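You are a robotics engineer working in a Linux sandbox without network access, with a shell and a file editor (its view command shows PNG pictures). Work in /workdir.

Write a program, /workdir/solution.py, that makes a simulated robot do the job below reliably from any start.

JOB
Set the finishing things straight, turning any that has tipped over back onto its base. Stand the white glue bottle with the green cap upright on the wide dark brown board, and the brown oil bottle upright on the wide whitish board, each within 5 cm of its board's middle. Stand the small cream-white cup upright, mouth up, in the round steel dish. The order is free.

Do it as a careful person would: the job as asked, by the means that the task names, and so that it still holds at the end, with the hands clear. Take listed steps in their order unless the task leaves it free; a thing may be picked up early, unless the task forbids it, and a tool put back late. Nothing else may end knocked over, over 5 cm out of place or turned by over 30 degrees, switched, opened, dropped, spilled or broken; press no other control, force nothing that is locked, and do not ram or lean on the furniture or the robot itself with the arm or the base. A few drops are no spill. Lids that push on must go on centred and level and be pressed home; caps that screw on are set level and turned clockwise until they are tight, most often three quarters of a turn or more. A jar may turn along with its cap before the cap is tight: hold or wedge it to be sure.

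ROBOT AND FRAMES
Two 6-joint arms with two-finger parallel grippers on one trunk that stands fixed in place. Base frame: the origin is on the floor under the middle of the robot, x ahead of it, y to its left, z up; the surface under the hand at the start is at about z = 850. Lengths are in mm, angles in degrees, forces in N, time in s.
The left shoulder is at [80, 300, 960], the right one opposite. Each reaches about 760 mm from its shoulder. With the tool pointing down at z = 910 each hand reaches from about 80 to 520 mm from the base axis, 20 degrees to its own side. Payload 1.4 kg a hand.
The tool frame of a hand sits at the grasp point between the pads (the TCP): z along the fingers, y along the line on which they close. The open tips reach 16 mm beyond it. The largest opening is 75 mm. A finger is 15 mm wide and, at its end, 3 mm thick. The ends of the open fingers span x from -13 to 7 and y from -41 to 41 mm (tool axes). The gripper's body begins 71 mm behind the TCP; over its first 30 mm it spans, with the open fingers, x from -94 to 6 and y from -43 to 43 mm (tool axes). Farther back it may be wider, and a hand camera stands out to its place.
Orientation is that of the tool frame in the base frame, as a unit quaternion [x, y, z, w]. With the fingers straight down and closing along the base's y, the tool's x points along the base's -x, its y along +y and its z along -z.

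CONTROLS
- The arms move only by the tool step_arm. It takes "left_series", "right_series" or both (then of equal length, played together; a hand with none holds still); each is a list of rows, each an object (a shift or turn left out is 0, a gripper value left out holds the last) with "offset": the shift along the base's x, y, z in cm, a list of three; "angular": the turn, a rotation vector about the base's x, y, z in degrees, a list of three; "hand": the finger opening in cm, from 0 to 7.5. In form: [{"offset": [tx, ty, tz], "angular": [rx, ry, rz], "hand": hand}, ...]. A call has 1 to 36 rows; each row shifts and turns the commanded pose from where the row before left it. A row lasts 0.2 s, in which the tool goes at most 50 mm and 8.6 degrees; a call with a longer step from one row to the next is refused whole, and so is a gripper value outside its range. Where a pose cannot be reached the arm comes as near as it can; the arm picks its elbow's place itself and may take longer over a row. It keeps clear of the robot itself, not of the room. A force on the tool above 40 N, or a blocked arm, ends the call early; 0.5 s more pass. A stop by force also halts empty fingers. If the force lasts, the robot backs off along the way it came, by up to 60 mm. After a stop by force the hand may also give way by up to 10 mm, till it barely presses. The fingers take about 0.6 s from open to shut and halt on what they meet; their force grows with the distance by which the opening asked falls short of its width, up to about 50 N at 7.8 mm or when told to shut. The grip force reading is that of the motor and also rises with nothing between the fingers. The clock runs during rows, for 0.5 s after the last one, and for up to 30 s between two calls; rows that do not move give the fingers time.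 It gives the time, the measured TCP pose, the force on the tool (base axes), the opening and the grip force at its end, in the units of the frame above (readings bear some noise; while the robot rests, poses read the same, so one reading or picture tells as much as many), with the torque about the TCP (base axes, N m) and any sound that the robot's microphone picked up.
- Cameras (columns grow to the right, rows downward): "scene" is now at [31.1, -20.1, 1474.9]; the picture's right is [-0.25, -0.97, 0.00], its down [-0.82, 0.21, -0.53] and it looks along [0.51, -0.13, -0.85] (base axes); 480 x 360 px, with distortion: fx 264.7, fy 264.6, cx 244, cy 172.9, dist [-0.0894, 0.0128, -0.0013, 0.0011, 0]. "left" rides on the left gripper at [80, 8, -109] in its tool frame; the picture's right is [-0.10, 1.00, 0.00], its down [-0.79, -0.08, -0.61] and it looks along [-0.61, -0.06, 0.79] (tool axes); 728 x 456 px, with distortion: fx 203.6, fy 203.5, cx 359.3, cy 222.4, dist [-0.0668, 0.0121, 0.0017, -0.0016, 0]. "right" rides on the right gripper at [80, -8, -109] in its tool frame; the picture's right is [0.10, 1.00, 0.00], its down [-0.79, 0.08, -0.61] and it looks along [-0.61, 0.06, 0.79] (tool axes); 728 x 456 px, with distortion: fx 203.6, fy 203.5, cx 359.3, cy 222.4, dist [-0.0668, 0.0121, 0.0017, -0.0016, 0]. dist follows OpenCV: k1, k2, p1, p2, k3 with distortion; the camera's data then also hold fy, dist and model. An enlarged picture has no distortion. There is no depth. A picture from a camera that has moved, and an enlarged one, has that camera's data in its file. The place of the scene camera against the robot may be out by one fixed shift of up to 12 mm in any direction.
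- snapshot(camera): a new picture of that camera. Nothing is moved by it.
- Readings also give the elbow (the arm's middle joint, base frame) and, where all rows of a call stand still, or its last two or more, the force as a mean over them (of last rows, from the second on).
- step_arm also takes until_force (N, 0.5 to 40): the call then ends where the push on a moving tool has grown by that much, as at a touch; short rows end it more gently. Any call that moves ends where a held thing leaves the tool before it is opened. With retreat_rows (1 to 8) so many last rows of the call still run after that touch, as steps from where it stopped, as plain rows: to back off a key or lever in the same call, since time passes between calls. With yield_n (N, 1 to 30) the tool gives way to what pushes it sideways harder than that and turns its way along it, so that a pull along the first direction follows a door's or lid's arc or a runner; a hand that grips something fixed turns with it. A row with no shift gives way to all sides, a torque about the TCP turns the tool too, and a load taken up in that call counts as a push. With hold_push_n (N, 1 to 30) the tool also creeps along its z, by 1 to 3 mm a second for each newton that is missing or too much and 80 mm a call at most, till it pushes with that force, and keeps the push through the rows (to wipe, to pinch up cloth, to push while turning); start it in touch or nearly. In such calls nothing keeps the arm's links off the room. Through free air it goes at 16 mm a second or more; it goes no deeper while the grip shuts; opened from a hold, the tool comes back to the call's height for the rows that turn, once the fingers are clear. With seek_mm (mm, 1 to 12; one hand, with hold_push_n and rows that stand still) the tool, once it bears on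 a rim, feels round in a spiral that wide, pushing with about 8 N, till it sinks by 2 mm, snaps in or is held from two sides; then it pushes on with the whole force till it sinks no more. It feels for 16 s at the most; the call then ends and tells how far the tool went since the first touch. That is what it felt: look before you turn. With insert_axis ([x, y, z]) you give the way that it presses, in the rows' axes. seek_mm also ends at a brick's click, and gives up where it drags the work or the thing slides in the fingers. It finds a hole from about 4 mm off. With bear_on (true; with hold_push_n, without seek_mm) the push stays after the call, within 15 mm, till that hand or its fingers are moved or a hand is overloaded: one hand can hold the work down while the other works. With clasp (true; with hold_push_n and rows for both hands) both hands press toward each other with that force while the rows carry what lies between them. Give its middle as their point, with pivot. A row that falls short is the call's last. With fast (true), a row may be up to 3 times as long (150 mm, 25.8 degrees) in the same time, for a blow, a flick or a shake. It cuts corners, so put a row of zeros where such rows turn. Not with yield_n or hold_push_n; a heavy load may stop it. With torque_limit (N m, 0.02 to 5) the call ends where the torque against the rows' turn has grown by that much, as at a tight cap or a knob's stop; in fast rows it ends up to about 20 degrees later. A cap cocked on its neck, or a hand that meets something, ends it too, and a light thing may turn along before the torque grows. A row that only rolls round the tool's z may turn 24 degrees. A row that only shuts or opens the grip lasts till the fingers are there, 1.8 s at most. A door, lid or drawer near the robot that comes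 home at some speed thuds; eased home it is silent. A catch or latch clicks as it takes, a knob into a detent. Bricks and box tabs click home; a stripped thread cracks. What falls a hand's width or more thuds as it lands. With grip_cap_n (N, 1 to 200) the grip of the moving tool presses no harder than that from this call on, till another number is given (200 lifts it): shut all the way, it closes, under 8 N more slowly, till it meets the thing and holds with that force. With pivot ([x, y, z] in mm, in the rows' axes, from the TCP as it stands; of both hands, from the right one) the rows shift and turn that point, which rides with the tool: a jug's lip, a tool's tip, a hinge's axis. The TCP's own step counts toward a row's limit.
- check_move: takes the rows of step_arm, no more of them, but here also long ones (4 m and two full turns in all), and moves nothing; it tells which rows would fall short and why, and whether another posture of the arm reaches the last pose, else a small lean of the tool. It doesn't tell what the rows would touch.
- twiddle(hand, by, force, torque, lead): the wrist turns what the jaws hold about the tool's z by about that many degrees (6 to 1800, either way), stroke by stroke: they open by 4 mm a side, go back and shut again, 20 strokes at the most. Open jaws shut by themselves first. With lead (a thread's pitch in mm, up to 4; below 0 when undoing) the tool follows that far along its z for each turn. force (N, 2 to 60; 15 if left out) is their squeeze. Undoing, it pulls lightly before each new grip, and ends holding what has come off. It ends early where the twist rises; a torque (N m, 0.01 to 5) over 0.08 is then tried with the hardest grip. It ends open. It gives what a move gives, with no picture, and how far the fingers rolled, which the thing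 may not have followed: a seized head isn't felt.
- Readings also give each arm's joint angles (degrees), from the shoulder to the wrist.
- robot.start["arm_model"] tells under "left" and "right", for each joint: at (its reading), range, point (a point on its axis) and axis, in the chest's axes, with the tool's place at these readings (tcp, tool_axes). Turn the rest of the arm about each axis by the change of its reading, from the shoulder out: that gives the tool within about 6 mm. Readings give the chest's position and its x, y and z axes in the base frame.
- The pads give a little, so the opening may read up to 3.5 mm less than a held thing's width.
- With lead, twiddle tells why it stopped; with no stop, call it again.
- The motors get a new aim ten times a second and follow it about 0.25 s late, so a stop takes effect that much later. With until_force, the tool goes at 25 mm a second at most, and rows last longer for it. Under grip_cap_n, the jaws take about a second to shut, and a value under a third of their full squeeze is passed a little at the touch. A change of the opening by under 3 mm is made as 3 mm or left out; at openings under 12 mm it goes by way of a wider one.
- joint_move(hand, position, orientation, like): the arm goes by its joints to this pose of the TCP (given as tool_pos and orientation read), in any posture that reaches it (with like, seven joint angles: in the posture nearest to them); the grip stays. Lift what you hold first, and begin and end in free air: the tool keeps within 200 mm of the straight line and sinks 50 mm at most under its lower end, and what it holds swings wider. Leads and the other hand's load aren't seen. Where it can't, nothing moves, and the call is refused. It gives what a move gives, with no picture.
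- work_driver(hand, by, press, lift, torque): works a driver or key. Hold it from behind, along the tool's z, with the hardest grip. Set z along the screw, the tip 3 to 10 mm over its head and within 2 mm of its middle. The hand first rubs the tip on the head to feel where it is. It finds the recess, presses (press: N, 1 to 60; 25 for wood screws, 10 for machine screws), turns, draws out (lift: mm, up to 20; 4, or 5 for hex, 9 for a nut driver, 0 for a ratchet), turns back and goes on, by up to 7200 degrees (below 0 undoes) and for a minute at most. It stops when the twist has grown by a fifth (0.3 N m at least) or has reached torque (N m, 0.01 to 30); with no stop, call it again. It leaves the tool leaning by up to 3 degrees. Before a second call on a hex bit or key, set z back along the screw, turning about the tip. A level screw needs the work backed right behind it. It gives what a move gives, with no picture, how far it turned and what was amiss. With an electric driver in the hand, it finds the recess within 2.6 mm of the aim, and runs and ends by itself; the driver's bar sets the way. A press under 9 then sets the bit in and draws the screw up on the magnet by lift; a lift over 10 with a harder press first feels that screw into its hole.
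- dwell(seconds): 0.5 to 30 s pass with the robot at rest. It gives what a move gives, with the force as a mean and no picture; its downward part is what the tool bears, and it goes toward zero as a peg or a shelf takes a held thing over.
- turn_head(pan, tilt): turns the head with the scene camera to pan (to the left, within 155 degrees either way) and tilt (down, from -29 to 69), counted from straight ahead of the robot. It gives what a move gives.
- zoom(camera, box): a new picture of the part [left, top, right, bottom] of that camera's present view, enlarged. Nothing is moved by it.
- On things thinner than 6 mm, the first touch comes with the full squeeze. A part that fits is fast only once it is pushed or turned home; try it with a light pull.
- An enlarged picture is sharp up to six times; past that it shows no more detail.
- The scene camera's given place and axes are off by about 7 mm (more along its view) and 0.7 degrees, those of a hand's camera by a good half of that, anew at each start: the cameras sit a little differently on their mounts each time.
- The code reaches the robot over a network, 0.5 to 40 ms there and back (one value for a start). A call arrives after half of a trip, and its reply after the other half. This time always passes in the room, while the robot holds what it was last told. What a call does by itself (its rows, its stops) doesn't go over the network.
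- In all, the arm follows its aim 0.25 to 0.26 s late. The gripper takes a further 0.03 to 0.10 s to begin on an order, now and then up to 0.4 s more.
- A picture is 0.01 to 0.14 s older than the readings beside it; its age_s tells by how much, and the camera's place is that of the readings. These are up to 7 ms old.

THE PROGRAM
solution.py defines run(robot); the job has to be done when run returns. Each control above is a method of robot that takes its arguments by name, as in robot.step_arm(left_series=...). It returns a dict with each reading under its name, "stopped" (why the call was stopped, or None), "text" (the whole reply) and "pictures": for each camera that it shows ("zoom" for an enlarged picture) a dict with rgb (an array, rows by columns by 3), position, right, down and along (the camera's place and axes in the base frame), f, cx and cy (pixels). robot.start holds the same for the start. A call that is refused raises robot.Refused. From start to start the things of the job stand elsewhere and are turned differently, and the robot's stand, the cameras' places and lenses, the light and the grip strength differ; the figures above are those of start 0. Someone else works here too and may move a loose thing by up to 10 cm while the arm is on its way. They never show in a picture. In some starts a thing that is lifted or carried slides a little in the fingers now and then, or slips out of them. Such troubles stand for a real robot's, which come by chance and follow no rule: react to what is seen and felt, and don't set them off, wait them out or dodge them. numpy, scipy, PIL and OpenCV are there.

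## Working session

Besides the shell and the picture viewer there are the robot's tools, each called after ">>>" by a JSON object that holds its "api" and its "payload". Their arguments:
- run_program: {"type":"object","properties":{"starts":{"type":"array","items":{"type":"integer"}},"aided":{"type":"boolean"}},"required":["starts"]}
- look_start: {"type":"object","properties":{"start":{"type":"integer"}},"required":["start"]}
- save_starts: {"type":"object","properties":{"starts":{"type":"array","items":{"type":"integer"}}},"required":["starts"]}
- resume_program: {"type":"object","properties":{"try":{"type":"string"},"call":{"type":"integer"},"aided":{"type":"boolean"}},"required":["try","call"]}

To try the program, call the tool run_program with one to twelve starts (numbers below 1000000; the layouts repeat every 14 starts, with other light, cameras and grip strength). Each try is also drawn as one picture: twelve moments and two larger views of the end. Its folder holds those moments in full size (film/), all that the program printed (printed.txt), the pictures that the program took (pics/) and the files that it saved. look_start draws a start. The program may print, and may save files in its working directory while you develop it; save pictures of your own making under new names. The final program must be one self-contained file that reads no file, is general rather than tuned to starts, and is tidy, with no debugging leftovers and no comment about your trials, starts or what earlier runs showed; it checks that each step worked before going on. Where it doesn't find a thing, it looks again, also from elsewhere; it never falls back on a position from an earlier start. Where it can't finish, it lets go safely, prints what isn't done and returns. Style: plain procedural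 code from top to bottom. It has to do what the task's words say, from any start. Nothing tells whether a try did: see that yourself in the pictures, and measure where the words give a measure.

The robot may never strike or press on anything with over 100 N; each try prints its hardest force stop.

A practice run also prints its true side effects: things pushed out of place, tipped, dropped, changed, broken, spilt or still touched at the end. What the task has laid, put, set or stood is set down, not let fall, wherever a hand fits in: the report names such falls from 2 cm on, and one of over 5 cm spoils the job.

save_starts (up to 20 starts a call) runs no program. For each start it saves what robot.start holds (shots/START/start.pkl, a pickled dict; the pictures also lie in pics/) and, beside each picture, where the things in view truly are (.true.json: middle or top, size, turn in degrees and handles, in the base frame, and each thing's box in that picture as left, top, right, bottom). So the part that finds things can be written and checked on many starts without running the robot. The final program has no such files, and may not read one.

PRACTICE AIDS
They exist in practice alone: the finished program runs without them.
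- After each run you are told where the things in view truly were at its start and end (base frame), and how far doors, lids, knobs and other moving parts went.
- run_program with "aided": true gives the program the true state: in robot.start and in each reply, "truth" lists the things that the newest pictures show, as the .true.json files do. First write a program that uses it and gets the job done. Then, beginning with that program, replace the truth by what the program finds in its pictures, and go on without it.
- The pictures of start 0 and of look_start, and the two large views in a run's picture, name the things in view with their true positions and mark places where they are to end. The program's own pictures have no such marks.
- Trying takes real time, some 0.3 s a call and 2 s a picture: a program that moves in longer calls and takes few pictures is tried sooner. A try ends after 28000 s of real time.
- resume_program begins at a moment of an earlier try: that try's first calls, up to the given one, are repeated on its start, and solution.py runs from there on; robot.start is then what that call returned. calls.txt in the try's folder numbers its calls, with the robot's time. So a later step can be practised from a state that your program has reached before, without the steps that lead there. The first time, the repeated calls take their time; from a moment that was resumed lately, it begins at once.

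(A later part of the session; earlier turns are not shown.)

View /workdir/runs/009_start49/film.png

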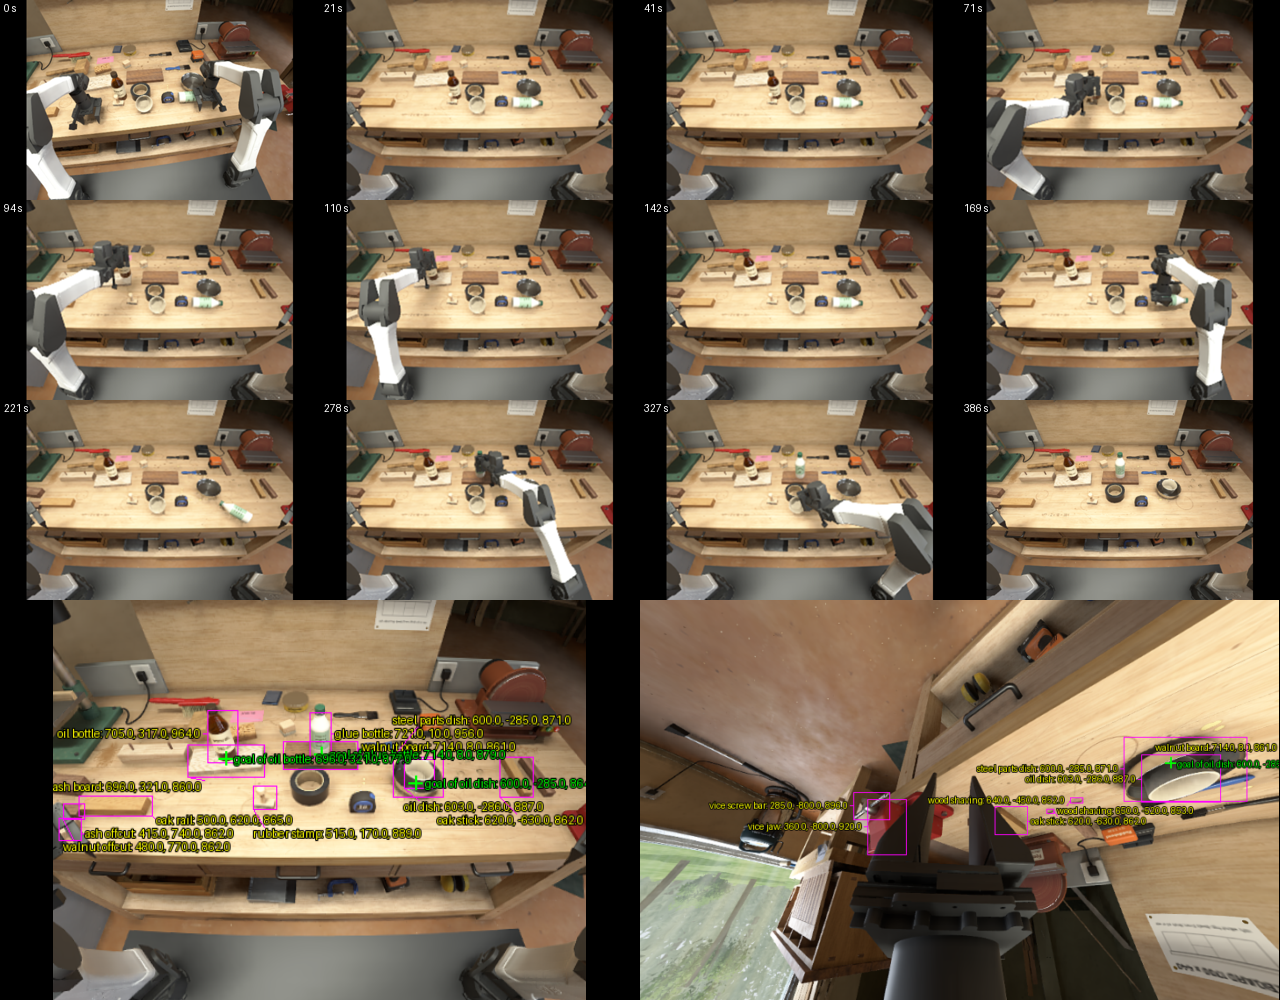

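>>> {"api": "run_program", "payload": {"starts": [50,51,52,54,56,57,58,59,60,61,62,63], "aided": true}}

```text
start 50: the program ran to its end; ended at 304 s after 182 calls; force stops 0; side effects: none; picture: runs/010_start50/film.png
truly, at the start (base frame, mm): glue bottle middle [491.0, -253.0, 879.0], turned -1.0 degrees; walnut board middle [700.0, 10.0, 861.0], turned -82.0 degrees; oil bottle middle [564.0, 155.0, 944.0], turned -90.0 degrees; ash board middle [674.0, 273.0, 860.0], turned 87.0 degrees; oil dish middle [473.0, 27.0, 891.0], turned -85.0 degrees; spare dish top [617.0, -261.0, 864.0], turned 117.0 degrees; rubber stamp middle [515.0, 170.0, 889.0], turned -96.0 degrees; lid middle [488.0, -332.0, 878.0], turned -1.0 degrees; lid middle [564.0, 155.0, 1033.0], turned -90.0 degrees; vice jaw middle [360.0, -800.0, 920.0], slid to 0.0 (shut 0.0, open 80.0); oak stick middle [620.0, -630.0, 862.0], turned 0.0 degrees; right bench drawer middle [579.0, -515.0, 695.0], slid to 0.0 (shut 0.0, open 360.0); duct tape middle [567.0, 40.0, 874.0], turned -90.0 degrees; oak rail middle [500.0, 620.0, 865.0], turned -90.0 degrees; walnut stick middle [620.0, -705.0, 862.0], turned 5.0 degrees; middle bench drawer middle [579.0, 75.0, 695.0], slid to 0.0 (shut 0.0, open 360.0)
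truly, at the end (base frame, mm): glue bottle middle [706.0, 14.0, 956.0], turned 53.0 degrees; walnut board middle [700.0, 10.0, 861.0], turned -82.0 degrees; oil bottle middle [680.0, 278.0, 964.0], turned -76.0 degrees; ash board middle [674.0, 273.0, 860.0], turned 87.0 degrees; oil dish middle [616.0, -263.0, 887.0], turned -169.0 degrees; spare dish top [617.0, -261.0, 864.0], turned 117.0 degrees; vice screw bar middle [285.0, -800.0, 896.0], turned to 0.0 degrees (shut 0.0, open 200.0); oak rail middle [500.0, 620.0, 865.0], turned -90.0 degrees; vice jaw middle [360.0, -800.0, 920.0], slid to 0.0 (shut 0.0, open 80.0); ash offcut middle [415.0, 740.0, 862.0], turned -60.0 degrees; walnut offcut middle [480.0, 770.0, 862.0], turned -90.0 degrees; oak stick middle [620.0, -630.0, 862.0], turned 0.0 degrees; wood shaving middle [640.0, -450.0, 852.0], turned -128.0 degrees; rubber stamp middle [514.0, 170.0, 889.0], turned -97.0 degrees; wood shaving middle [650.0, -520.0, 853.0], turned 8.0 degrees
truly, parts that move: vice jaw slides from 0 (shut) to 80 (open) mm: 0 at the start, 0 to 0 on the way, 0 at the end; right bench drawer slides from 0 (shut) to 360 (open) mm: 0 at the start, 0 to 0 on the way, 0 at the end; middle bench drawer slides from 0 (shut) to 360 (open) mm: 0 at the start, 0 to 0 on the way, 0 at the end; right dowel slides from 0 (shut) to 14 (open) mm: 0 at the start, 0 to 0 on the way, 0 at the end; vice screw bar turns from 0 (shut) to 200 (open) degrees: 0 at the start, 0 to 0 on the way, 0 at the end
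Both bottles and the cup stand upright on their places.

start 51: the program ran to its end; ended at 299 s after 177 calls; force stops 0; side effects: none; picture: runs/010_start51/film.png
truly, at the start (base frame, mm): glue bottle middle [541.0, -303.0, 879.0], turned -1.0 degrees; walnut board middle [742.0, -60.0, 861.0], turned -90.0 degrees; oil bottle middle [614.0, 105.0, 944.0], turned -90.0 degrees; ash board middle [746.0, 255.0, 860.0], turned 86.0 degrees; oil dish middle [523.0, -23.0, 891.0], turned -85.0 degrees; spare dish top [669.0, -339.0, 864.0], turned -61.0 degrees; rubber stamp middle [565.0, 120.0, 889.0], turned -96.0 degrees; lid middle [538.0, -382.0, 878.0], turned -1.0 degrees; vice screw bar middle [335.0, -850.0, 896.0], turned to 0.0 degrees (shut 0.0, open 200.0); oak rail middle [550.0, 570.0, 865.0], turned -90.0 degrees; vice jaw middle [410.0, -850.0, 920.0], slid to 0.0 (shut 0.0, open 80.0); lid middle [614.0, 105.0, 1033.0], turned -90.0 degrees; right bench drawer middle [629.0, -565.0, 695.0], slid to 0.0 (shut 0.0, open 360.0); duct tape middle [617.0, -10.0, 874.0], turned -90.0 degrees; oak stick middle [670.0, -680.0, 862.0], turned 0.0 degrees; steel parts dish middle [669.0, -339.0, 871.0], turned -61.0 degrees
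truly, at the end (base frame, mm): glue bottle middle [741.0, -66.0, 956.0], turned 57.0 degrees; walnut board middle [742.0, -60.0, 861.0], turned -90.0 degrees; oil bottle middle [748.0, 244.0, 964.0], turned -73.0 degrees; ash board middle [746.0, 255.0, 860.0], turned 86.0 degrees; oil dish middle [668.0, -340.0, 887.0], turned -177.0 degrees; spare dish top [669.0, -339.0, 864.0], turned -61.0 degrees; ash offcut middle [465.0, 690.0, 862.0], turned -60.0 degrees; oak rail middle [550.0, 570.0, 865.0], turned -90.0 degrees; vice screw bar middle [335.0, -850.0, 896.0], turned to 0.0 degrees (shut 0.0, open 200.0); walnut offcut middle [530.0, 720.0, 862.0], turned -90.0 degrees; vice jaw middle [410.0, -850.0, 920.0], slid to 0.0 (shut 0.0, open 80.0)
truly, parts that move: vice screw bar turns from 0 (shut) to 200 (open) degrees: 0 at the start, 0 to 0 on the way, 0 at the end; vice jaw slides from 0 (shut) to 80 (open) mm: 0 at the start, 0 to 0 on the way, 0 at the end; right bench drawer slides from 0 (shut) to 360 (open) mm: 0 at the start, 0 to 0 on the way, 0 at the end; middle bench drawer slides from 0 (shut) to 360 (open) mm: 0 at the start, 0 to 0 on the way, 0 at the end; right dowel slides from 0 (shut) to 14 (open) mm: 0 at the start, 0 to 0 on the way, 0 at the end; left bench drawer slides from 0 (shut) to 360 (open) mm: 0 at the start, 0 to 0 on the way, 0 at the end
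Both bottles and the cup stand upright on their places.

start 52: the program ran to its end; ended at 424 s after 250 calls; force stops 0; side effects: none; picture: runs/010_start52/film.png
truly, at the start (base frame, mm): glue bottle middle [441.0, -303.0, 879.0], turned -1.0 degrees; walnut board middle [725.0, -98.0, 861.0], turned -177.0 degrees; oil bottle middle [514.0, 105.0, 944.0], turned -90.0 degrees; ash board middle [560.0, 234.0, 860.0], turned 6.0 degrees; oil dish middle [423.0, -23.0, 891.0], turned -85.0 degrees; spare dish top [564.0, -344.0, 864.0], turned -158.0 degrees; rubber stamp middle [465.0, 120.0, 889.0], turned -96.0 degrees; lid middle [438.0, -382.0, 878.0], turned -1.0 degrees; lid middle [514.0, 105.0, 1033.0], turned -90.0 degrees; oak rail middle [450.0, 570.0, 865.0], turned -90.0 degrees; right bench drawer middle [529.0, -565.0, 695.0], slid to 0.0 (shut 0.0, open 360.0); oak stick middle [570.0, -680.0, 862.0], turned 0.0 degrees; right dowel middle [670.0, 460.0, 898.0], slid to 0.0 (shut 0.0, open 14.0); steel parts dish middle [564.0, -344.0, 871.0], turned -158.0 degrees; duct tape middle [517.0, -10.0, 874.0], turned -90.0 degrees; walnut stick middle [570.0, -755.0, 862.0], turned 5.0 degrees
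truly, at the end (base frame, mm): glue bottle middle [726.0, -92.0, 956.0], turned 60.0 degrees; walnut board middle [725.0, -98.0, 861.0], turned -177.0 degrees; oil bottle middle [563.0, 225.0, 964.0], turned -78.0 degrees; ash board middle [560.0, 234.0, 860.0], turned 6.0 degrees; oil dish middle [563.0, -343.0, 887.0], turned -155.0 degrees; spare dish top [565.0, -345.0, 864.0], turned -160.0 degrees; oak rail middle [450.0, 570.0, 865.0], turned -90.0 degrees; ash offcut middle [365.0, 690.0, 862.0], turned -60.0 degrees; walnut offcut middle [430.0, 720.0, 862.0], turned -90.0 degrees; vice jaw middle [310.0, -850.0, 920.0], slid to 0.0 (shut 0.0, open 80.0); vice screw bar middle [235.0, -850.0, 896.0], turned to 0.0 degrees (shut 0.0, open 200.0); wood shaving middle [590.0, -500.0, 852.0], turned -128.0 degrees; steel parts dish middle [565.0, -345.0, 871.0], turned -160.0 degrees; wood shaving middle [600.0, -570.0, 853.0], turned 8.0 degrees; oak stick middle [570.0, -680.0, 862.0], turned 0.0 degrees; tape measure middle [449.0, -159.0, 883.0], turned -91.0 degrees
truly, parts that move: right bench drawer slides from 0 (shut) to 360 (open) mm: 0 at the start, 0 to 0 on the way, 0 at the end; right dowel slides from 0 (shut) to 14 (open) mm: 0 at the start, 0 to 0 on the way, 0 at the end; middle bench drawer slides from 0 (shut) to 360 (open) mm: 0 at the start, 0 to 0 on the way, 0 at the end; vice jaw slides from 0 (shut) to 80 (open) mm: 0 at the start, 0 to 0 on the way, 0 at the end; vice screw bar turns from 0 (shut) to 200 (open) degrees: 0 at the start, 0 to 0 on the way, 0 at the end
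Trouble: the right arm was stopped: stopped in row 9 (right hand): the held thing left the tool; the commanded pose is now the measured one
Both bottles and the cup stand upright on their places.

start 54: the program ran to its end; ended at 307 s after 183 calls; force stops 0; side effects: none; picture: runs/010_start54/film.png
truly, at the start (base frame, mm): glue bottle middle [441.0, -303.0, 879.0], turned -1.0 degrees; walnut board middle [661.0, -37.0, 861.0], turned 91.0 degrees; oil bottle middle [514.0, 105.0, 944.0], turned -90.0 degrees; ash board middle [620.0, 224.0, 860.0], turned 90.0 degrees; oil dish middle [423.0, -23.0, 891.0], turned -85.0 degrees; spare dish top [549.0, -390.0, 864.0], turned 87.0 degrees; rubber stamp middle [465.0, 120.0, 889.0], turned -96.0 degrees; lid middle [438.0, -382.0, 878.0], turned -1.0 degrees; lid middle [514.0, 105.0, 1033.0], turned -90.0 degrees; oak rail middle [450.0, 570.0, 865.0], turned -90.0 degrees; steel parts dish middle [549.0, -390.0, 871.0], turned 87.0 degrees; right bench drawer middle [529.0, -565.0, 695.0], slid to 0.0 (shut 0.0, open 360.0); oak stick middle [570.0, -680.0, 862.0], turned 0.0 degrees; right dowel middle [670.0, 460.0, 898.0], slid to 0.0 (shut 0.0, open 14.0); duct tape middle [517.0, -10.0, 874.0], turned -90.0 degrees; walnut stick middle [570.0, -755.0, 862.0], turned 5.0 degrees
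truly, at the end (base frame, mm): glue bottle middle [666.0, -29.0, 956.0], turned 52.0 degrees; walnut board middle [661.0, -37.0, 861.0], turned 91.0 degrees; oil bottle middle [623.0, 225.0, 964.0], turned -78.0 degrees; ash board middle [620.0, 224.0, 860.0], turned 90.0 degrees; oil dish middle [552.0, -391.0, 887.0], turned -164.0 degrees; spare dish top [549.0, -390.0, 864.0], turned 87.0 degrees; oak rail middle [450.0, 570.0, 865.0], turned -90.0 degrees; ash offcut middle [365.0, 690.0, 862.0], turned -60.0 degrees; walnut offcut middle [430.0, 720.0, 862.0], turned -90.0 degrees; steel parts dish middle [549.0, -390.0, 871.0], turned 87.0 degrees; vice jaw middle [310.0, -850.0, 920.0], slid to 0.0 (shut 0.0, open 80.0); vice screw bar middle [235.0, -850.0, 896.0], turned to 0.0 degrees (shut 0.0, open 200.0); wood shaving middle [590.0, -500.0, 852.0], turned -128.0 degrees; wood shaving middle [600.0, -570.0, 853.0], turned 8.0 degrees; oak stick middle [570.0, -680.0, 862.0], turned 0.0 degrees; tape measure middle [450.0, -160.0, 883.0], turned -90.0 degrees
truly, parts that move: right bench drawer slides from 0 (shut) to 360 (open) mm: 0 at the start, 0 to 0 on the way, 0 at the end; right dowel slides from 0 (shut) to 14 (open) mm: 0 at the start, 0 to 0 on the way, 0 at the end; middle bench drawer slides from 0 (shut) to 360 (open) mm: 0 at the start, 0 to 0 on the way, 0 at the end; vice jaw slides from 0 (shut) to 80 (open) mm: 0 at the start, 0 to 0 on the way, 0 at the end; vice screw bar turns from 0 (shut) to 200 (open) degrees: 0 at the start, 0 to 0 on the way, 0 at the end; left bench drawer slides from 0 (shut) to 360 (open) mm: 0 at the start, 0 to 0 on the way, 0 at the end
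Both bottles and the cup stand upright on their places.

start 56: the program ran to its end; ended at 290 s after 172 calls; force stops 0; side effects: none; picture: runs/010_start56/film.png
truly, at the start (base frame, mm): glue bottle middle [347.0, -272.0, 880.0], turned -17.0 degrees; walnut board middle [714.0, -91.0, 861.0], turned 179.0 degrees; oil bottle middle [514.0, 105.0, 944.0], turned -90.0 degrees; ash board middle [596.0, 229.0, 860.0], turned -5.0 degrees; oil dish middle [423.0, -23.0, 891.0], turned -85.0 degrees; lid middle [323.0, -348.0, 880.0], turned -17.0 degrees; steel parts dish middle [513.0, -377.0, 871.0], turned 128.0 degrees; tape measure middle [450.0, -160.0, 883.0], turned -90.0 degrees; rubber stamp middle [465.0, 120.0, 889.0], turned -96.0 degrees; lid middle [514.0, 105.0, 1033.0], turned -90.0 degrees; oak rail middle [450.0, 570.0, 865.0], turned -90.0 degrees; wood shaving middle [590.0, -500.0, 852.0], turned -128.0 degrees; duct tape middle [517.0, -10.0, 874.0], turned -90.0 degrees; right dowel middle [670.0, 460.0, 898.0], slid to 0.0 (shut 0.0, open 14.0); glue brush middle [720.0, -280.0, 857.0], turned -90.0 degrees; wood shaving middle [600.0, -570.0, 853.0], turned 8.0 degrees
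truly, at the end (base frame, mm): glue bottle middle [721.0, -95.0, 956.0], turned -171.0 degrees; walnut board middle [714.0, -91.0, 861.0], turned 179.0 degrees; oil bottle middle [598.0, 222.0, 964.0], turned -71.0 degrees; ash board middle [596.0, 229.0, 860.0], turned -5.0 degrees; oil dish middle [513.0, -378.0, 887.0], turned -174.0 degrees; spare dish top [513.0, -377.0, 864.0], turned 128.0 degrees; oak rail middle [450.0, 570.0, 865.0], turned -90.0 degrees; ash offcut middle [365.0, 690.0, 862.0], turned -60.0 degrees; steel parts dish middle [513.0, -377.0, 871.0], turned 128.0 degrees; walnut offcut middle [430.0, 720.0, 862.0], turned -90.0 degrees; vice jaw middle [310.0, -850.0, 920.0], slid to 0.0 (shut 0.0, open 80.0); vice screw bar middle [235.0, -850.0, 896.0], turned to 0.0 degrees (shut 0.0, open 200.0); wood shaving middle [590.0, -500.0, 852.0], turned -128.0 degrees; wood shaving middle [600.0, -570.0, 853.0], turned 8.0 degrees; oak stick middle [570.0, -680.0, 862.0], turned 0.0 degrees; tape measure middle [450.0, -160.0, 883.0], turned -90.0 degrees
truly, parts that move: right dowel slides from 0 (shut) to 14 (open) mm: 0 at the start, 0 to 0 on the way, 0 at the end; middle bench drawer slides from 0 (shut) to 360 (open) mm: 0 at the start, 0 to 0 on the way, 0 at the end; vice jaw slides from 0 (shut) to 80 (open) mm: 0 at the start, 0 to 0 on the way, 0 at the end; vice screw bar turns from 0 (shut) to 200 (open) degrees: 0 at the start, 0 to 0 on the way, 0 at the end; right bench drawer slides from 0 (shut) to 360 (open) mm: 0 at the start, 0 to 0 on the way, 0 at the end; left bench drawer slides from 0 (shut) to 360 (open) mm: 0 at the start, 0 to 0 on the way, 0 at the end
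Both bottles and the cup stand upright on their places.

start 57: the program ran to its end; ended at 380 s after 223 calls; force stops 0; side effects: none; picture: runs/010_start57/film.png
truly, at the start (base frame, mm): glue bottle middle [403.0, -228.0, 880.0], turned -10.0 degrees; walnut board middle [726.0, 75.0, 861.0], turned -98.0 degrees; oil bottle middle [564.0, 155.0, 944.0], turned -90.0 degrees; ash board middle [588.0, 295.0, 860.0], turned 167.0 degrees; oil dish middle [473.0, 27.0, 891.0], turned -85.0 degrees; spare dish top [563.0, -265.0, 864.0], turned 66.0 degrees; lid middle [389.0, -307.0, 880.0], turned -10.0 degrees; rubber stamp middle [515.0, 170.0, 889.0], turned -96.0 degrees; steel parts dish middle [563.0, -265.0, 871.0], turned 66.0 degrees; lid middle [564.0, 155.0, 1033.0], turned -90.0 degrees; tape measure middle [499.0, -106.0, 883.0], turned -94.0 degrees; duct tape middle [567.0, 40.0, 874.0], turned -90.0 degrees; oak rail middle [500.0, 620.0, 865.0], turned -90.0 degrees; middle bench drawer middle [579.0, 75.0, 695.0], slid to 0.0 (shut 0.0, open 360.0); right dowel middle [720.0, 510.0, 898.0], slid to 0.0 (shut 0.0, open 14.0); right bench drawer middle [579.0, -515.0, 695.0], slid to 0.0 (shut 0.0, open 360.0)
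truly, at the end (base frame, mm): glue bottle middle [729.0, 72.0, 956.0], turned -176.0 degrees; walnut board middle [726.0, 75.0, 861.0], turned -98.0 degrees; oil bottle middle [587.0, 293.0, 964.0], turned -74.0 degrees; ash board middle [588.0, 295.0, 860.0], turned 167.0 degrees; oil dish middle [564.0, -266.0, 887.0], turned -165.0 degrees; spare dish top [563.0, -265.0, 864.0], turned 66.0 degrees; oak rail middle [500.0, 620.0, 865.0], turned -90.0 degrees; vice screw bar middle [285.0, -800.0, 896.0], turned to 0.0 degrees (shut 0.0, open 200.0); ash offcut middle [415.0, 740.0, 862.0], turned -60.0 degrees; vice jaw middle [360.0, -800.0, 920.0], slid to 0.0 (shut 0.0, open 80.0); walnut offcut middle [480.0, 770.0, 862.0], turned -90.0 degrees; lid middle [587.0, 293.0, 1053.0], turned -74.0 degrees; steel parts dish middle [563.0, -265.0, 871.0], turned 66.0 degrees; oak stick middle [620.0, -630.0, 862.0], turned 0.0 degrees; wood shaving middle [640.0, -450.0, 852.0], turned -128.0 degrees; wood shaving middle [650.0, -520.0, 853.0], turned 8.0 degrees
truly, parts that move: middle bench drawer slides from 0 (shut) to 360 (open) mm: 0 at the start, 0 to 0 on the way, 0 at the end; right dowel slides from 0 (shut) to 14 (open) mm: 0 at the start, 0 to 0 on the way, 0 at the end; right bench drawer slides from 0 (shut) to 360 (open) mm: 0 at the start, 0 to 0 on the way, 0 at the end; vice screw bar turns from 0 (shut) to 200 (open) degrees: 0 at the start, 0 to 0 on the way, 0 at the end; vice jaw slides from 0 (shut) to 80 (open) mm: 0 at the start, 0 to 0 on the way, 0 at the end
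Both bottles and the cup stand upright on their places.

start 58: the program ran to its end; ended at 926 s after 534 calls; force stops 0; side effects: none; picture: runs/010_start58/film.png
truly, at the start (base frame, mm): glue bottle middle [491.0, -253.0, 879.0], turned -1.0 degrees; walnut board middle [769.0, -6.0, 861.0], turned -17.0 degrees; oil bottle middle [564.0, 155.0, 944.0], turned -90.0 degrees; ash board middle [695.0, 219.0, 860.0], turned 88.0 degrees; oil dish middle [473.0, 27.0, 891.0], turned -85.0 degrees; spare dish top [633.0, -257.0, 864.0], turned -79.0 degrees; lid middle [488.0, -332.0, 878.0], turned -1.0 degrees; rubber stamp middle [515.0, 170.0, 889.0], turned -96.0 degrees; tape measure middle [500.0, -110.0, 883.0], turned -90.0 degrees; steel parts dish middle [633.0, -257.0, 871.0], turned -79.0 degrees; lid middle [564.0, 155.0, 1033.0], turned -90.0 degrees; duct tape middle [567.0, 40.0, 874.0], turned -90.0 degrees; oak rail middle [500.0, 620.0, 865.0], turned -90.0 degrees; right bench drawer middle [579.0, -515.0, 695.0], slid to 0.0 (shut 0.0, open 360.0); middle bench drawer middle [579.0, 75.0, 695.0], slid to 0.0 (shut 0.0, open 360.0); glue brush middle [770.0, -230.0, 857.0], turned -90.0 degrees
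truly, at the end (base frame, mm): glue bottle middle [412.0, -319.0, 880.0], turned -40.0 degrees; walnut board middle [769.0, -6.0, 861.0], turned -17.0 degrees; oil bottle middle [697.0, 214.0, 964.0], turned -82.0 degrees; ash board middle [695.0, 219.0, 860.0], turned 88.0 degrees; oil dish middle [636.0, -259.0, 887.0], turned -170.0 degrees; spare dish top [633.0, -257.0, 864.0], turned -79.0 degrees; oak rail middle [500.0, 620.0, 865.0], turned -90.0 degrees; ash offcut middle [415.0, 740.0, 862.0], turned -60.0 degrees; vice screw bar middle [285.0, -800.0, 896.0], turned to 0.0 degrees (shut 0.0, open 200.0); vice jaw middle [360.0, -800.0, 920.0], slid to 0.0 (shut 0.0, open 80.0); lid middle [464.0, -259.0, 880.0], turned -40.0 degrees; walnut offcut middle [480.0, 770.0, 862.0], turned -90.0 degrees; oak stick middle [620.0, -630.0, 862.0], turned 0.0 degrees; wood shaving middle [640.0, -450.0, 852.0], turned -128.0 degrees; wood shaving middle [650.0, -520.0, 853.0], turned 8.0 degrees
truly, parts that move: right bench drawer slides from 0 (shut) to 360 (open) mm: 0 at the start, 0 to 0 on the way, 0 at the end; middle bench drawer slides from 0 (shut) to 360 (open) mm: 0 at the start, 0 to 0 on the way, 0 at the end; right dowel slides from 0 (shut) to 14 (open) mm: 0 at the start, 0 to 0 on the way, 0 at the end; vice screw bar turns from 0 (shut) to 200 (open) degrees: 0 at the start, 0 to 0 on the way, 0 at the end; vice jaw slides from 0 (shut) to 80 (open) mm: 0 at the start, 0 to 0 on the way, 0 at the end
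Trouble: the right arm was stopped: stopped in row 7 (right hand): the held thing left the tool; the commanded pose is now the measured one
Trouble: the right arm was stopped: stopped in row 7 (right hand): the held thing left the tool; the commanded pose is now the measured one
Not done: the glue bottle does not stand on the dark board.

start 59: the program ran to its end; ended at 382 s after 223 calls; force stops 0; side effects: none; picture: runs/010_start59/film.png
truly, at the start (base frame, mm): glue bottle middle [491.0, -253.0, 879.0], turned -1.0 degrees; walnut board middle [700.0, 10.0, 861.0], turned -82.0 degrees; oil bottle middle [564.0, 155.0, 944.0], turned -90.0 degrees; ash board middle [700.0, 280.0, 860.0], turned -96.0 degrees; oil dish middle [473.0, 27.0, 891.0], turned -85.0 degrees; spare dish top [631.0, -278.0, 864.0], turned -168.0 degrees; lid middle [488.0, -332.0, 878.0], turned -1.0 degrees; rubber stamp middle [515.0, 170.0, 889.0], turned -96.0 degrees; tape measure middle [500.0, -110.0, 883.0], turned -90.0 degrees; steel parts dish middle [631.0, -278.0, 871.0], turned -168.0 degrees; lid middle [564.0, 155.0, 1033.0], turned -90.0 degrees; duct tape middle [567.0, 40.0, 874.0], turned -90.0 degrees; wood shaving middle [650.0, -520.0, 853.0], turned 8.0 degrees; right bench drawer middle [579.0, -515.0, 695.0], slid to 0.0 (shut 0.0, open 360.0); oak rail middle [500.0, 620.0, 865.0], turned -90.0 degrees; middle bench drawer middle [579.0, 75.0, 695.0], slid to 0.0 (shut 0.0, open 360.0)
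truly, at the end (base frame, mm): glue bottle middle [693.0, -10.0, 956.0], turned 60.0 degrees; walnut board middle [700.0, 10.0, 861.0], turned -82.0 degrees; oil bottle middle [699.0, 277.0, 964.0], turned -72.0 degrees; ash board middle [700.0, 280.0, 860.0], turned -96.0 degrees; oil dish middle [632.0, -281.0, 887.0], turned -136.0 degrees; spare dish top [631.0, -278.0, 864.0], turned -168.0 degrees; oak rail middle [500.0, 620.0, 865.0], turned -90.0 degrees; vice screw bar middle [285.0, -800.0, 896.0], turned to 0.0 degrees (shut 0.0, open 200.0); ash offcut middle [415.0, 740.0, 862.0], turned -60.0 degrees; vice jaw middle [360.0, -800.0, 920.0], slid to 0.0 (shut 0.0, open 80.0); walnut offcut middle [480.0, 770.0, 862.0], turned -90.0 degrees; oak stick middle [620.0, -630.0, 862.0], turned 0.0 degrees; wood shaving middle [640.0, -450.0, 852.0], turned -128.0 degrees; wood shaving middle [650.0, -520.0, 853.0], turned 8.0 degrees; rubber stamp middle [514.0, 171.0, 889.0], turned -97.0 degrees; walnut stick middle [620.0, -705.0, 862.0], turned 5.0 degrees
truly, parts that move: right bench drawer slides from 0 (shut) to 360 (open) mm: 0 at the start, 0 to 0 on the way, 0 at the end; middle bench drawer slides from 0 (shut) to 360 (open) mm: 0 at the start, 0 to 0 on the way, 0 at the end; vice screw bar turns from 0 (shut) to 200 (open) degrees: 0 at the start, 0 to 0 on the way, 0 at the end; vice jaw slides from 0 (shut) to 80 (open) mm: 0 at the start, 0 to 0 on the way, 0 at the end; right dowel slides from 0 (shut) to 14 (open) mm: 0 at the start, 0 to 0 on the way, 0 at the end
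Both bottles and the cup stand upright on their places.

start 60: the program ran to its end; ended at 303 s after 181 calls; force stops 0; side effects: none; picture: runs/010_start60/film.png
truly, at the start (base frame, mm): glue bottle middle [441.0, -253.0, 879.0], turned -1.0 degrees; walnut board middle [650.0, 10.0, 861.0], turned -82.0 degrees; oil bottle middle [514.0, 155.0, 944.0], turned -90.0 degrees; ash board middle [646.0, 303.0, 860.0], turned 90.0 degrees; oil dish middle [423.0, 27.0, 891.0], turned -85.0 degrees; spare dish top [572.0, -327.0, 864.0], turned 157.0 degrees; lid middle [438.0, -332.0, 878.0], turned -1.0 degrees; rubber stamp middle [465.0, 170.0, 889.0], turned -96.0 degrees; lid middle [514.0, 155.0, 1033.0], turned -90.0 degrees; tape measure middle [450.0, -110.0, 883.0], turned -90.0 degrees; steel parts dish middle [572.0, -327.0, 871.0], turned 157.0 degrees; duct tape middle [517.0, 40.0, 874.0], turned -90.0 degrees; middle bench drawer middle [529.0, 75.0, 695.0], slid to 0.0 (shut 0.0, open 360.0); oak rail middle [450.0, 620.0, 865.0], turned -90.0 degrees; right dowel middle [670.0, 510.0, 898.0], slid to 0.0 (shut 0.0, open 14.0); right bench drawer middle [529.0, -515.0, 695.0], slid to 0.0 (shut 0.0, open 360.0)
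truly, at the end (base frame, mm): glue bottle middle [650.0, 14.0, 956.0], turned 59.0 degrees; walnut board middle [650.0, 10.0, 861.0], turned -82.0 degrees; oil bottle middle [634.0, 307.0, 964.0], turned -72.0 degrees; ash board middle [646.0, 303.0, 860.0], turned 90.0 degrees; oil dish middle [573.0, -329.0, 887.0], turned -170.0 degrees; spare dish top [572.0, -327.0, 864.0], turned 157.0 degrees; oak rail middle [450.0, 620.0, 865.0], turned -90.0 degrees; vice jaw middle [310.0, -800.0, 920.0], slid to 0.0 (shut 0.0, open 80.0); vice screw bar middle [235.0, -800.0, 896.0], turned to 0.0 degrees (shut 0.0, open 200.0); oak stick middle [570.0, -630.0, 862.0], turned 0.0 degrees; walnut offcut middle [430.0, 770.0, 862.0], turned -90.0 degrees; wood shaving middle [590.0, -450.0, 852.0], turned -128.0 degrees; wood shaving middle [600.0, -520.0, 853.0], turned 8.0 degrees; rubber stamp middle [451.0, 174.0, 889.0], turned -102.0 degrees; steel parts dish middle [572.0, -327.0, 871.0], turned 157.0 degrees; walnut stick middle [570.0, -705.0, 862.0], turned 5.0 degrees
truly, parts that move: middle bench drawer slides from 0 (shut) to 360 (open) mm: 0 at the start, 0 to 0 on the way, 0 at the end; right dowel slides from 0 (shut) to 14 (open) mm: 0 at the start, 0 to 0 on the way, 0 at the end; right bench drawer slides from 0 (shut) to 360 (open) mm: 0 at the start, 0 to 0 on the way, 0 at the end; vice jaw slides from 0 (shut) to 80 (open) mm: 0 at the start, 0 to 0 on the way, 0 at the end; vice screw bar turns from 0 (shut) to 200 (open) degrees: 0 at the start, 0 to 0 on the way, 0 at the end
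Trouble: the left arm was stopped: stopped in row 3 (left hand): the arm was blocked; the commanded pose is now the measured one
Trouble: the left arm was stopped: stopped in row 4 (left hand): the arm was blocked; the commanded pose is now the measured one
Trouble: the left arm was stopped: stopped in row 3 (left hand): the arm was blocked; the commanded pose is now the measured one
Both bottles and the cup stand upright on their places.

start 61: the program ran to its end; ended at 907 s after 519 calls; force stops 0; side effects: spare dish was pushed out of place; picture: runs/010_start61/film.png
truly, at the start (base frame, mm): glue bottle middle [346.0, -210.0, 880.0], turned -9.0 degrees; walnut board middle [650.0, 10.0, 861.0], turned -82.0 degrees; oil bottle middle [514.0, 155.0, 944.0], turned -90.0 degrees; ash board middle [555.0, 364.0, 860.0], turned 4.0 degrees; oil dish middle [423.0, 27.0, 891.0], turned -85.0 degrees; spare dish top [517.0, -256.0, 864.0], turned 9.0 degrees; lid middle [333.0, -288.0, 880.0], turned -9.0 degrees; steel parts dish middle [517.0, -256.0, 871.0], turned 9.0 degrees; rubber stamp middle [465.0, 170.0, 889.0], turned -96.0 degrees; tape measure middle [450.0, -110.0, 883.0], turned -90.0 degrees; lid middle [514.0, 155.0, 1033.0], turned -90.0 degrees; duct tape middle [517.0, 40.0, 874.0], turned -90.0 degrees; wood shaving middle [600.0, -520.0, 853.0], turned 8.0 degrees; right bench drawer middle [529.0, -515.0, 695.0], slid to 0.0 (shut 0.0, open 360.0); wood shaving middle [650.0, -490.0, 854.0], turned -146.0 degrees; middle bench drawer middle [529.0, 75.0, 695.0], slid to 0.0 (shut 0.0, open 360.0)
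truly, at the end (base frame, mm): glue bottle middle [656.0, 10.0, 956.0], turned 94.0 degrees; walnut board middle [650.0, 10.0, 861.0], turned -82.0 degrees; oil bottle middle [563.0, 366.0, 964.0], turned -66.0 degrees; ash board middle [555.0, 364.0, 860.0], turned 4.0 degrees; oil dish middle [648.0, 113.0, 909.0], turned -36.0 degrees; spare dish top [647.0, 116.0, 886.0], turned 137.0 degrees; oak rail middle [450.0, 620.0, 865.0], turned -90.0 degrees; vice jaw middle [310.0, -800.0, 920.0], slid to 0.0 (shut 0.0, open 80.0); vice screw bar middle [235.0, -800.0, 896.0], turned to 0.0 degrees (shut 0.0, open 200.0); lid middle [563.0, 366.0, 1053.0], turned -66.0 degrees; walnut offcut middle [430.0, 770.0, 862.0], turned -90.0 degrees; oak stick middle [570.0, -630.0, 862.0], turned 0.0 degrees; wood shaving middle [590.0, -450.0, 852.0], turned -128.0 degrees; wood shaving middle [600.0, -520.0, 853.0], turned 8.0 degrees; walnut stick middle [570.0, -705.0, 862.0], turned 5.0 degrees; rubber stamp middle [464.0, 170.0, 889.0], turned -96.0 degrees
truly, parts that move: right bench drawer slides from 0 (shut) to 360 (open) mm: 0 at the start, 0 to 0 on the way, 0 at the end; middle bench drawer slides from 0 (shut) to 360 (open) mm: 0 at the start, 0 to 0 on the way, 0 at the end; right dowel slides from 0 (shut) to 14 (open) mm: 0 at the start, 0 to 0 on the way, 0 at the end; vice screw bar turns from 0 (shut) to 200 (open) degrees: 0 at the start, 0 to 0 on the way, 0 at the end; vice jaw slides from 0 (shut) to 80 (open) mm: 0 at the start, 0 to 0 on the way, 0 at the end; left dowel slides from 0 (shut) to 14 (open) mm: 0 at the start, 0 to 0 on the way, 0 at the end
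Trouble: the left arm was stopped: stopped in row 8 (left hand): the held thing left the tool; the commanded pose is now the measured one
Trouble: the right arm was stopped: stopped in row 6 (right hand): the held thing left the tool; the commanded pose is now the measured one
Both bottles and the cup stand upright on their places.

start 62: the program ran to its end; ended at 299 s after 174 calls; force stops 0; side effects: none; picture: runs/010_start62/film.png
truly, at the start (base frame, mm): glue bottle middle [541.0, -303.0, 879.0], turned -1.0 degrees; walnut board middle [757.0, -33.0, 861.0], turned -83.0 degrees; oil bottle middle [614.0, 105.0, 944.0], turned -90.0 degrees; ash board middle [687.0, 249.0, 860.0], turned -14.0 degrees; oil dish middle [523.0, -23.0, 891.0], turned -85.0 degrees; spare dish top [690.0, -296.0, 864.0], turned -23.0 degrees; rubber stamp middle [565.0, 120.0, 889.0], turned -96.0 degrees; lid middle [538.0, -382.0, 878.0], turned -1.0 degrees; oak rail middle [550.0, 570.0, 865.0], turned -90.0 degrees; lid middle [614.0, 105.0, 1033.0], turned -90.0 degrees; vice jaw middle [410.0, -850.0, 920.0], slid to 0.0 (shut 0.0, open 80.0); right bench drawer middle [629.0, -565.0, 695.0], slid to 0.0 (shut 0.0, open 360.0); oak stick middle [670.0, -680.0, 862.0], turned 0.0 degrees; wood shaving middle [700.0, -570.0, 853.0], turned 8.0 degrees; duct tape middle [617.0, -10.0, 874.0], turned -90.0 degrees; ash offcut middle [465.0, 690.0, 862.0], turned -60.0 degrees
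truly, at the end (base frame, mm): glue bottle middle [753.0, -32.0, 956.0], turned 83.0 degrees; walnut board middle [757.0, -33.0, 861.0], turned -83.0 degrees; oil bottle middle [691.0, 245.0, 964.0], turned -79.0 degrees; ash board middle [687.0, 249.0, 860.0], turned -14.0 degrees; oil dish middle [684.0, -297.0, 887.0], turned -169.0 degrees; spare dish top [690.0, -296.0, 864.0], turned -23.0 degrees; ash offcut middle [465.0, 690.0, 862.0], turned -60.0 degrees; oak rail middle [550.0, 570.0, 865.0], turned -90.0 degrees; vice screw bar middle [335.0, -850.0, 896.0], turned to 0.0 degrees (shut 0.0, open 200.0); walnut offcut middle [530.0, 720.0, 862.0], turned -90.0 degrees
truly, parts that move: vice jaw slides from 0 (shut) to 80 (open) mm: 0 at the start, 0 to 0 on the way, 0 at the end; right bench drawer slides from 0 (shut) to 360 (open) mm: 0 at the start, 0 to 0 on the way, 0 at the end; right dowel slides from 0 (shut) to 14 (open) mm: 0 at the start, 0 to 0 on the way, 0 at the end; middle bench drawer slides from 0 (shut) to 360 (open) mm: 0 at the start, 0 to 0 on the way, 0 at the end; left bench drawer slides from 0 (shut) to 360 (open) mm: 0 at the start, 0 to 0 on the way, 0 at the end; vice screw bar turns from 0 (shut) to 200 (open) degrees: 0 at the start, 0 to 0 on the way, 0 at the end
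Both bottles and the cup stand upright on their places.

start 63: the program ran to its end; ended at 513 s after 298 calls; force stops 0; side effects: none; picture: runs/010_start63/film.png
truly, at the start (base frame, mm): glue bottle middle [491.0, -253.0, 879.0], turned -1.0 degrees; walnut board middle [714.0, 8.0, 861.0], turned -91.0 degrees; oil bottle middle [564.0, 155.0, 944.0], turned -90.0 degrees; ash board middle [696.0, 321.0, 860.0], turned 95.0 degrees; oil dish middle [473.0, 27.0, 891.0], turned -85.0 degrees; spare dish top [600.0, -285.0, 864.0], turned 124.0 degrees; lid middle [488.0, -332.0, 878.0], turned -1.0 degrees; rubber stamp middle [515.0, 170.0, 889.0], turned -96.0 degrees; steel parts dish middle [600.0, -285.0, 871.0], turned 124.0 degrees; tape measure middle [500.0, -110.0, 883.0], turned -90.0 degrees; lid middle [564.0, 155.0, 1033.0], turned -90.0 degrees; duct tape middle [567.0, 40.0, 874.0], turned -90.0 degrees; right bench drawer middle [579.0, -515.0, 695.0], slid to 0.0 (shut 0.0, open 360.0); oak rail middle [500.0, 620.0, 865.0], turned -90.0 degrees; middle bench drawer middle [579.0, 75.0, 695.0], slid to 0.0 (shut 0.0, open 360.0); glue brush middle [770.0, -230.0, 857.0], turned -90.0 degrees
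truly, at the end (base frame, mm): glue bottle middle [720.0, 8.0, 956.0], turned 16.0 degrees; walnut board middle [714.0, 8.0, 861.0], turned -91.0 degrees; oil bottle middle [708.0, 312.0, 964.0], turned -74.0 degrees; ash board middle [696.0, 321.0, 860.0], turned 95.0 degrees; oil dish middle [596.0, -286.0, 887.0], turned -134.0 degrees; spare dish top [600.0, -285.0, 864.0], turned 124.0 degrees; oak rail middle [500.0, 620.0, 865.0], turned -90.0 degrees; vice screw bar middle [285.0, -800.0, 896.0], turned to 0.0 degrees (shut 0.0, open 200.0); ash offcut middle [415.0, 740.0, 862.0], turned -60.0 degrees; vice jaw middle [360.0, -800.0, 920.0], slid to 0.0 (shut 0.0, open 80.0); walnut offcut middle [480.0, 770.0, 862.0], turned -90.0 degrees; oak stick middle [620.0, -630.0, 862.0], turned 0.0 degrees; wood shaving middle [640.0, -450.0, 852.0], turned -128.0 degrees; wood shaving middle [650.0, -520.0, 853.0], turned 8.0 degrees; steel parts dish middle [600.0, -285.0, 871.0], turned 124.0 degrees; rubber stamp middle [515.0, 170.0, 889.0], turned -97.0 degrees
truly, parts that move: right bench drawer slides from 0 (shut) to 360 (open) mm: 0 at the start, 0 to 0 on the way, 0 at the end; middle bench drawer slides from 0 (shut) to 360 (open) mm: 0 at the start, 0 to 0 on the way, 0 at the end; right dowel slides from 0 (shut) to 14 (open) mm: 0 at the start, 0 to 0 on the way, 0 at the end; vice screw bar turns from 0 (shut) to 200 (open) degrees: 0 at the start, 0 to 0 on the way, 0 at the end; vice jaw slides from 0 (shut) to 80 (open) mm: 0 at the start, 0 to 0 on the way, 0 at the end
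Trouble: the right arm was stopped: stopped in row 7 (right hand): the held thing left the tool; the commanded pose is now the measured one
Both bottles and the cup stand upright on their places.
```

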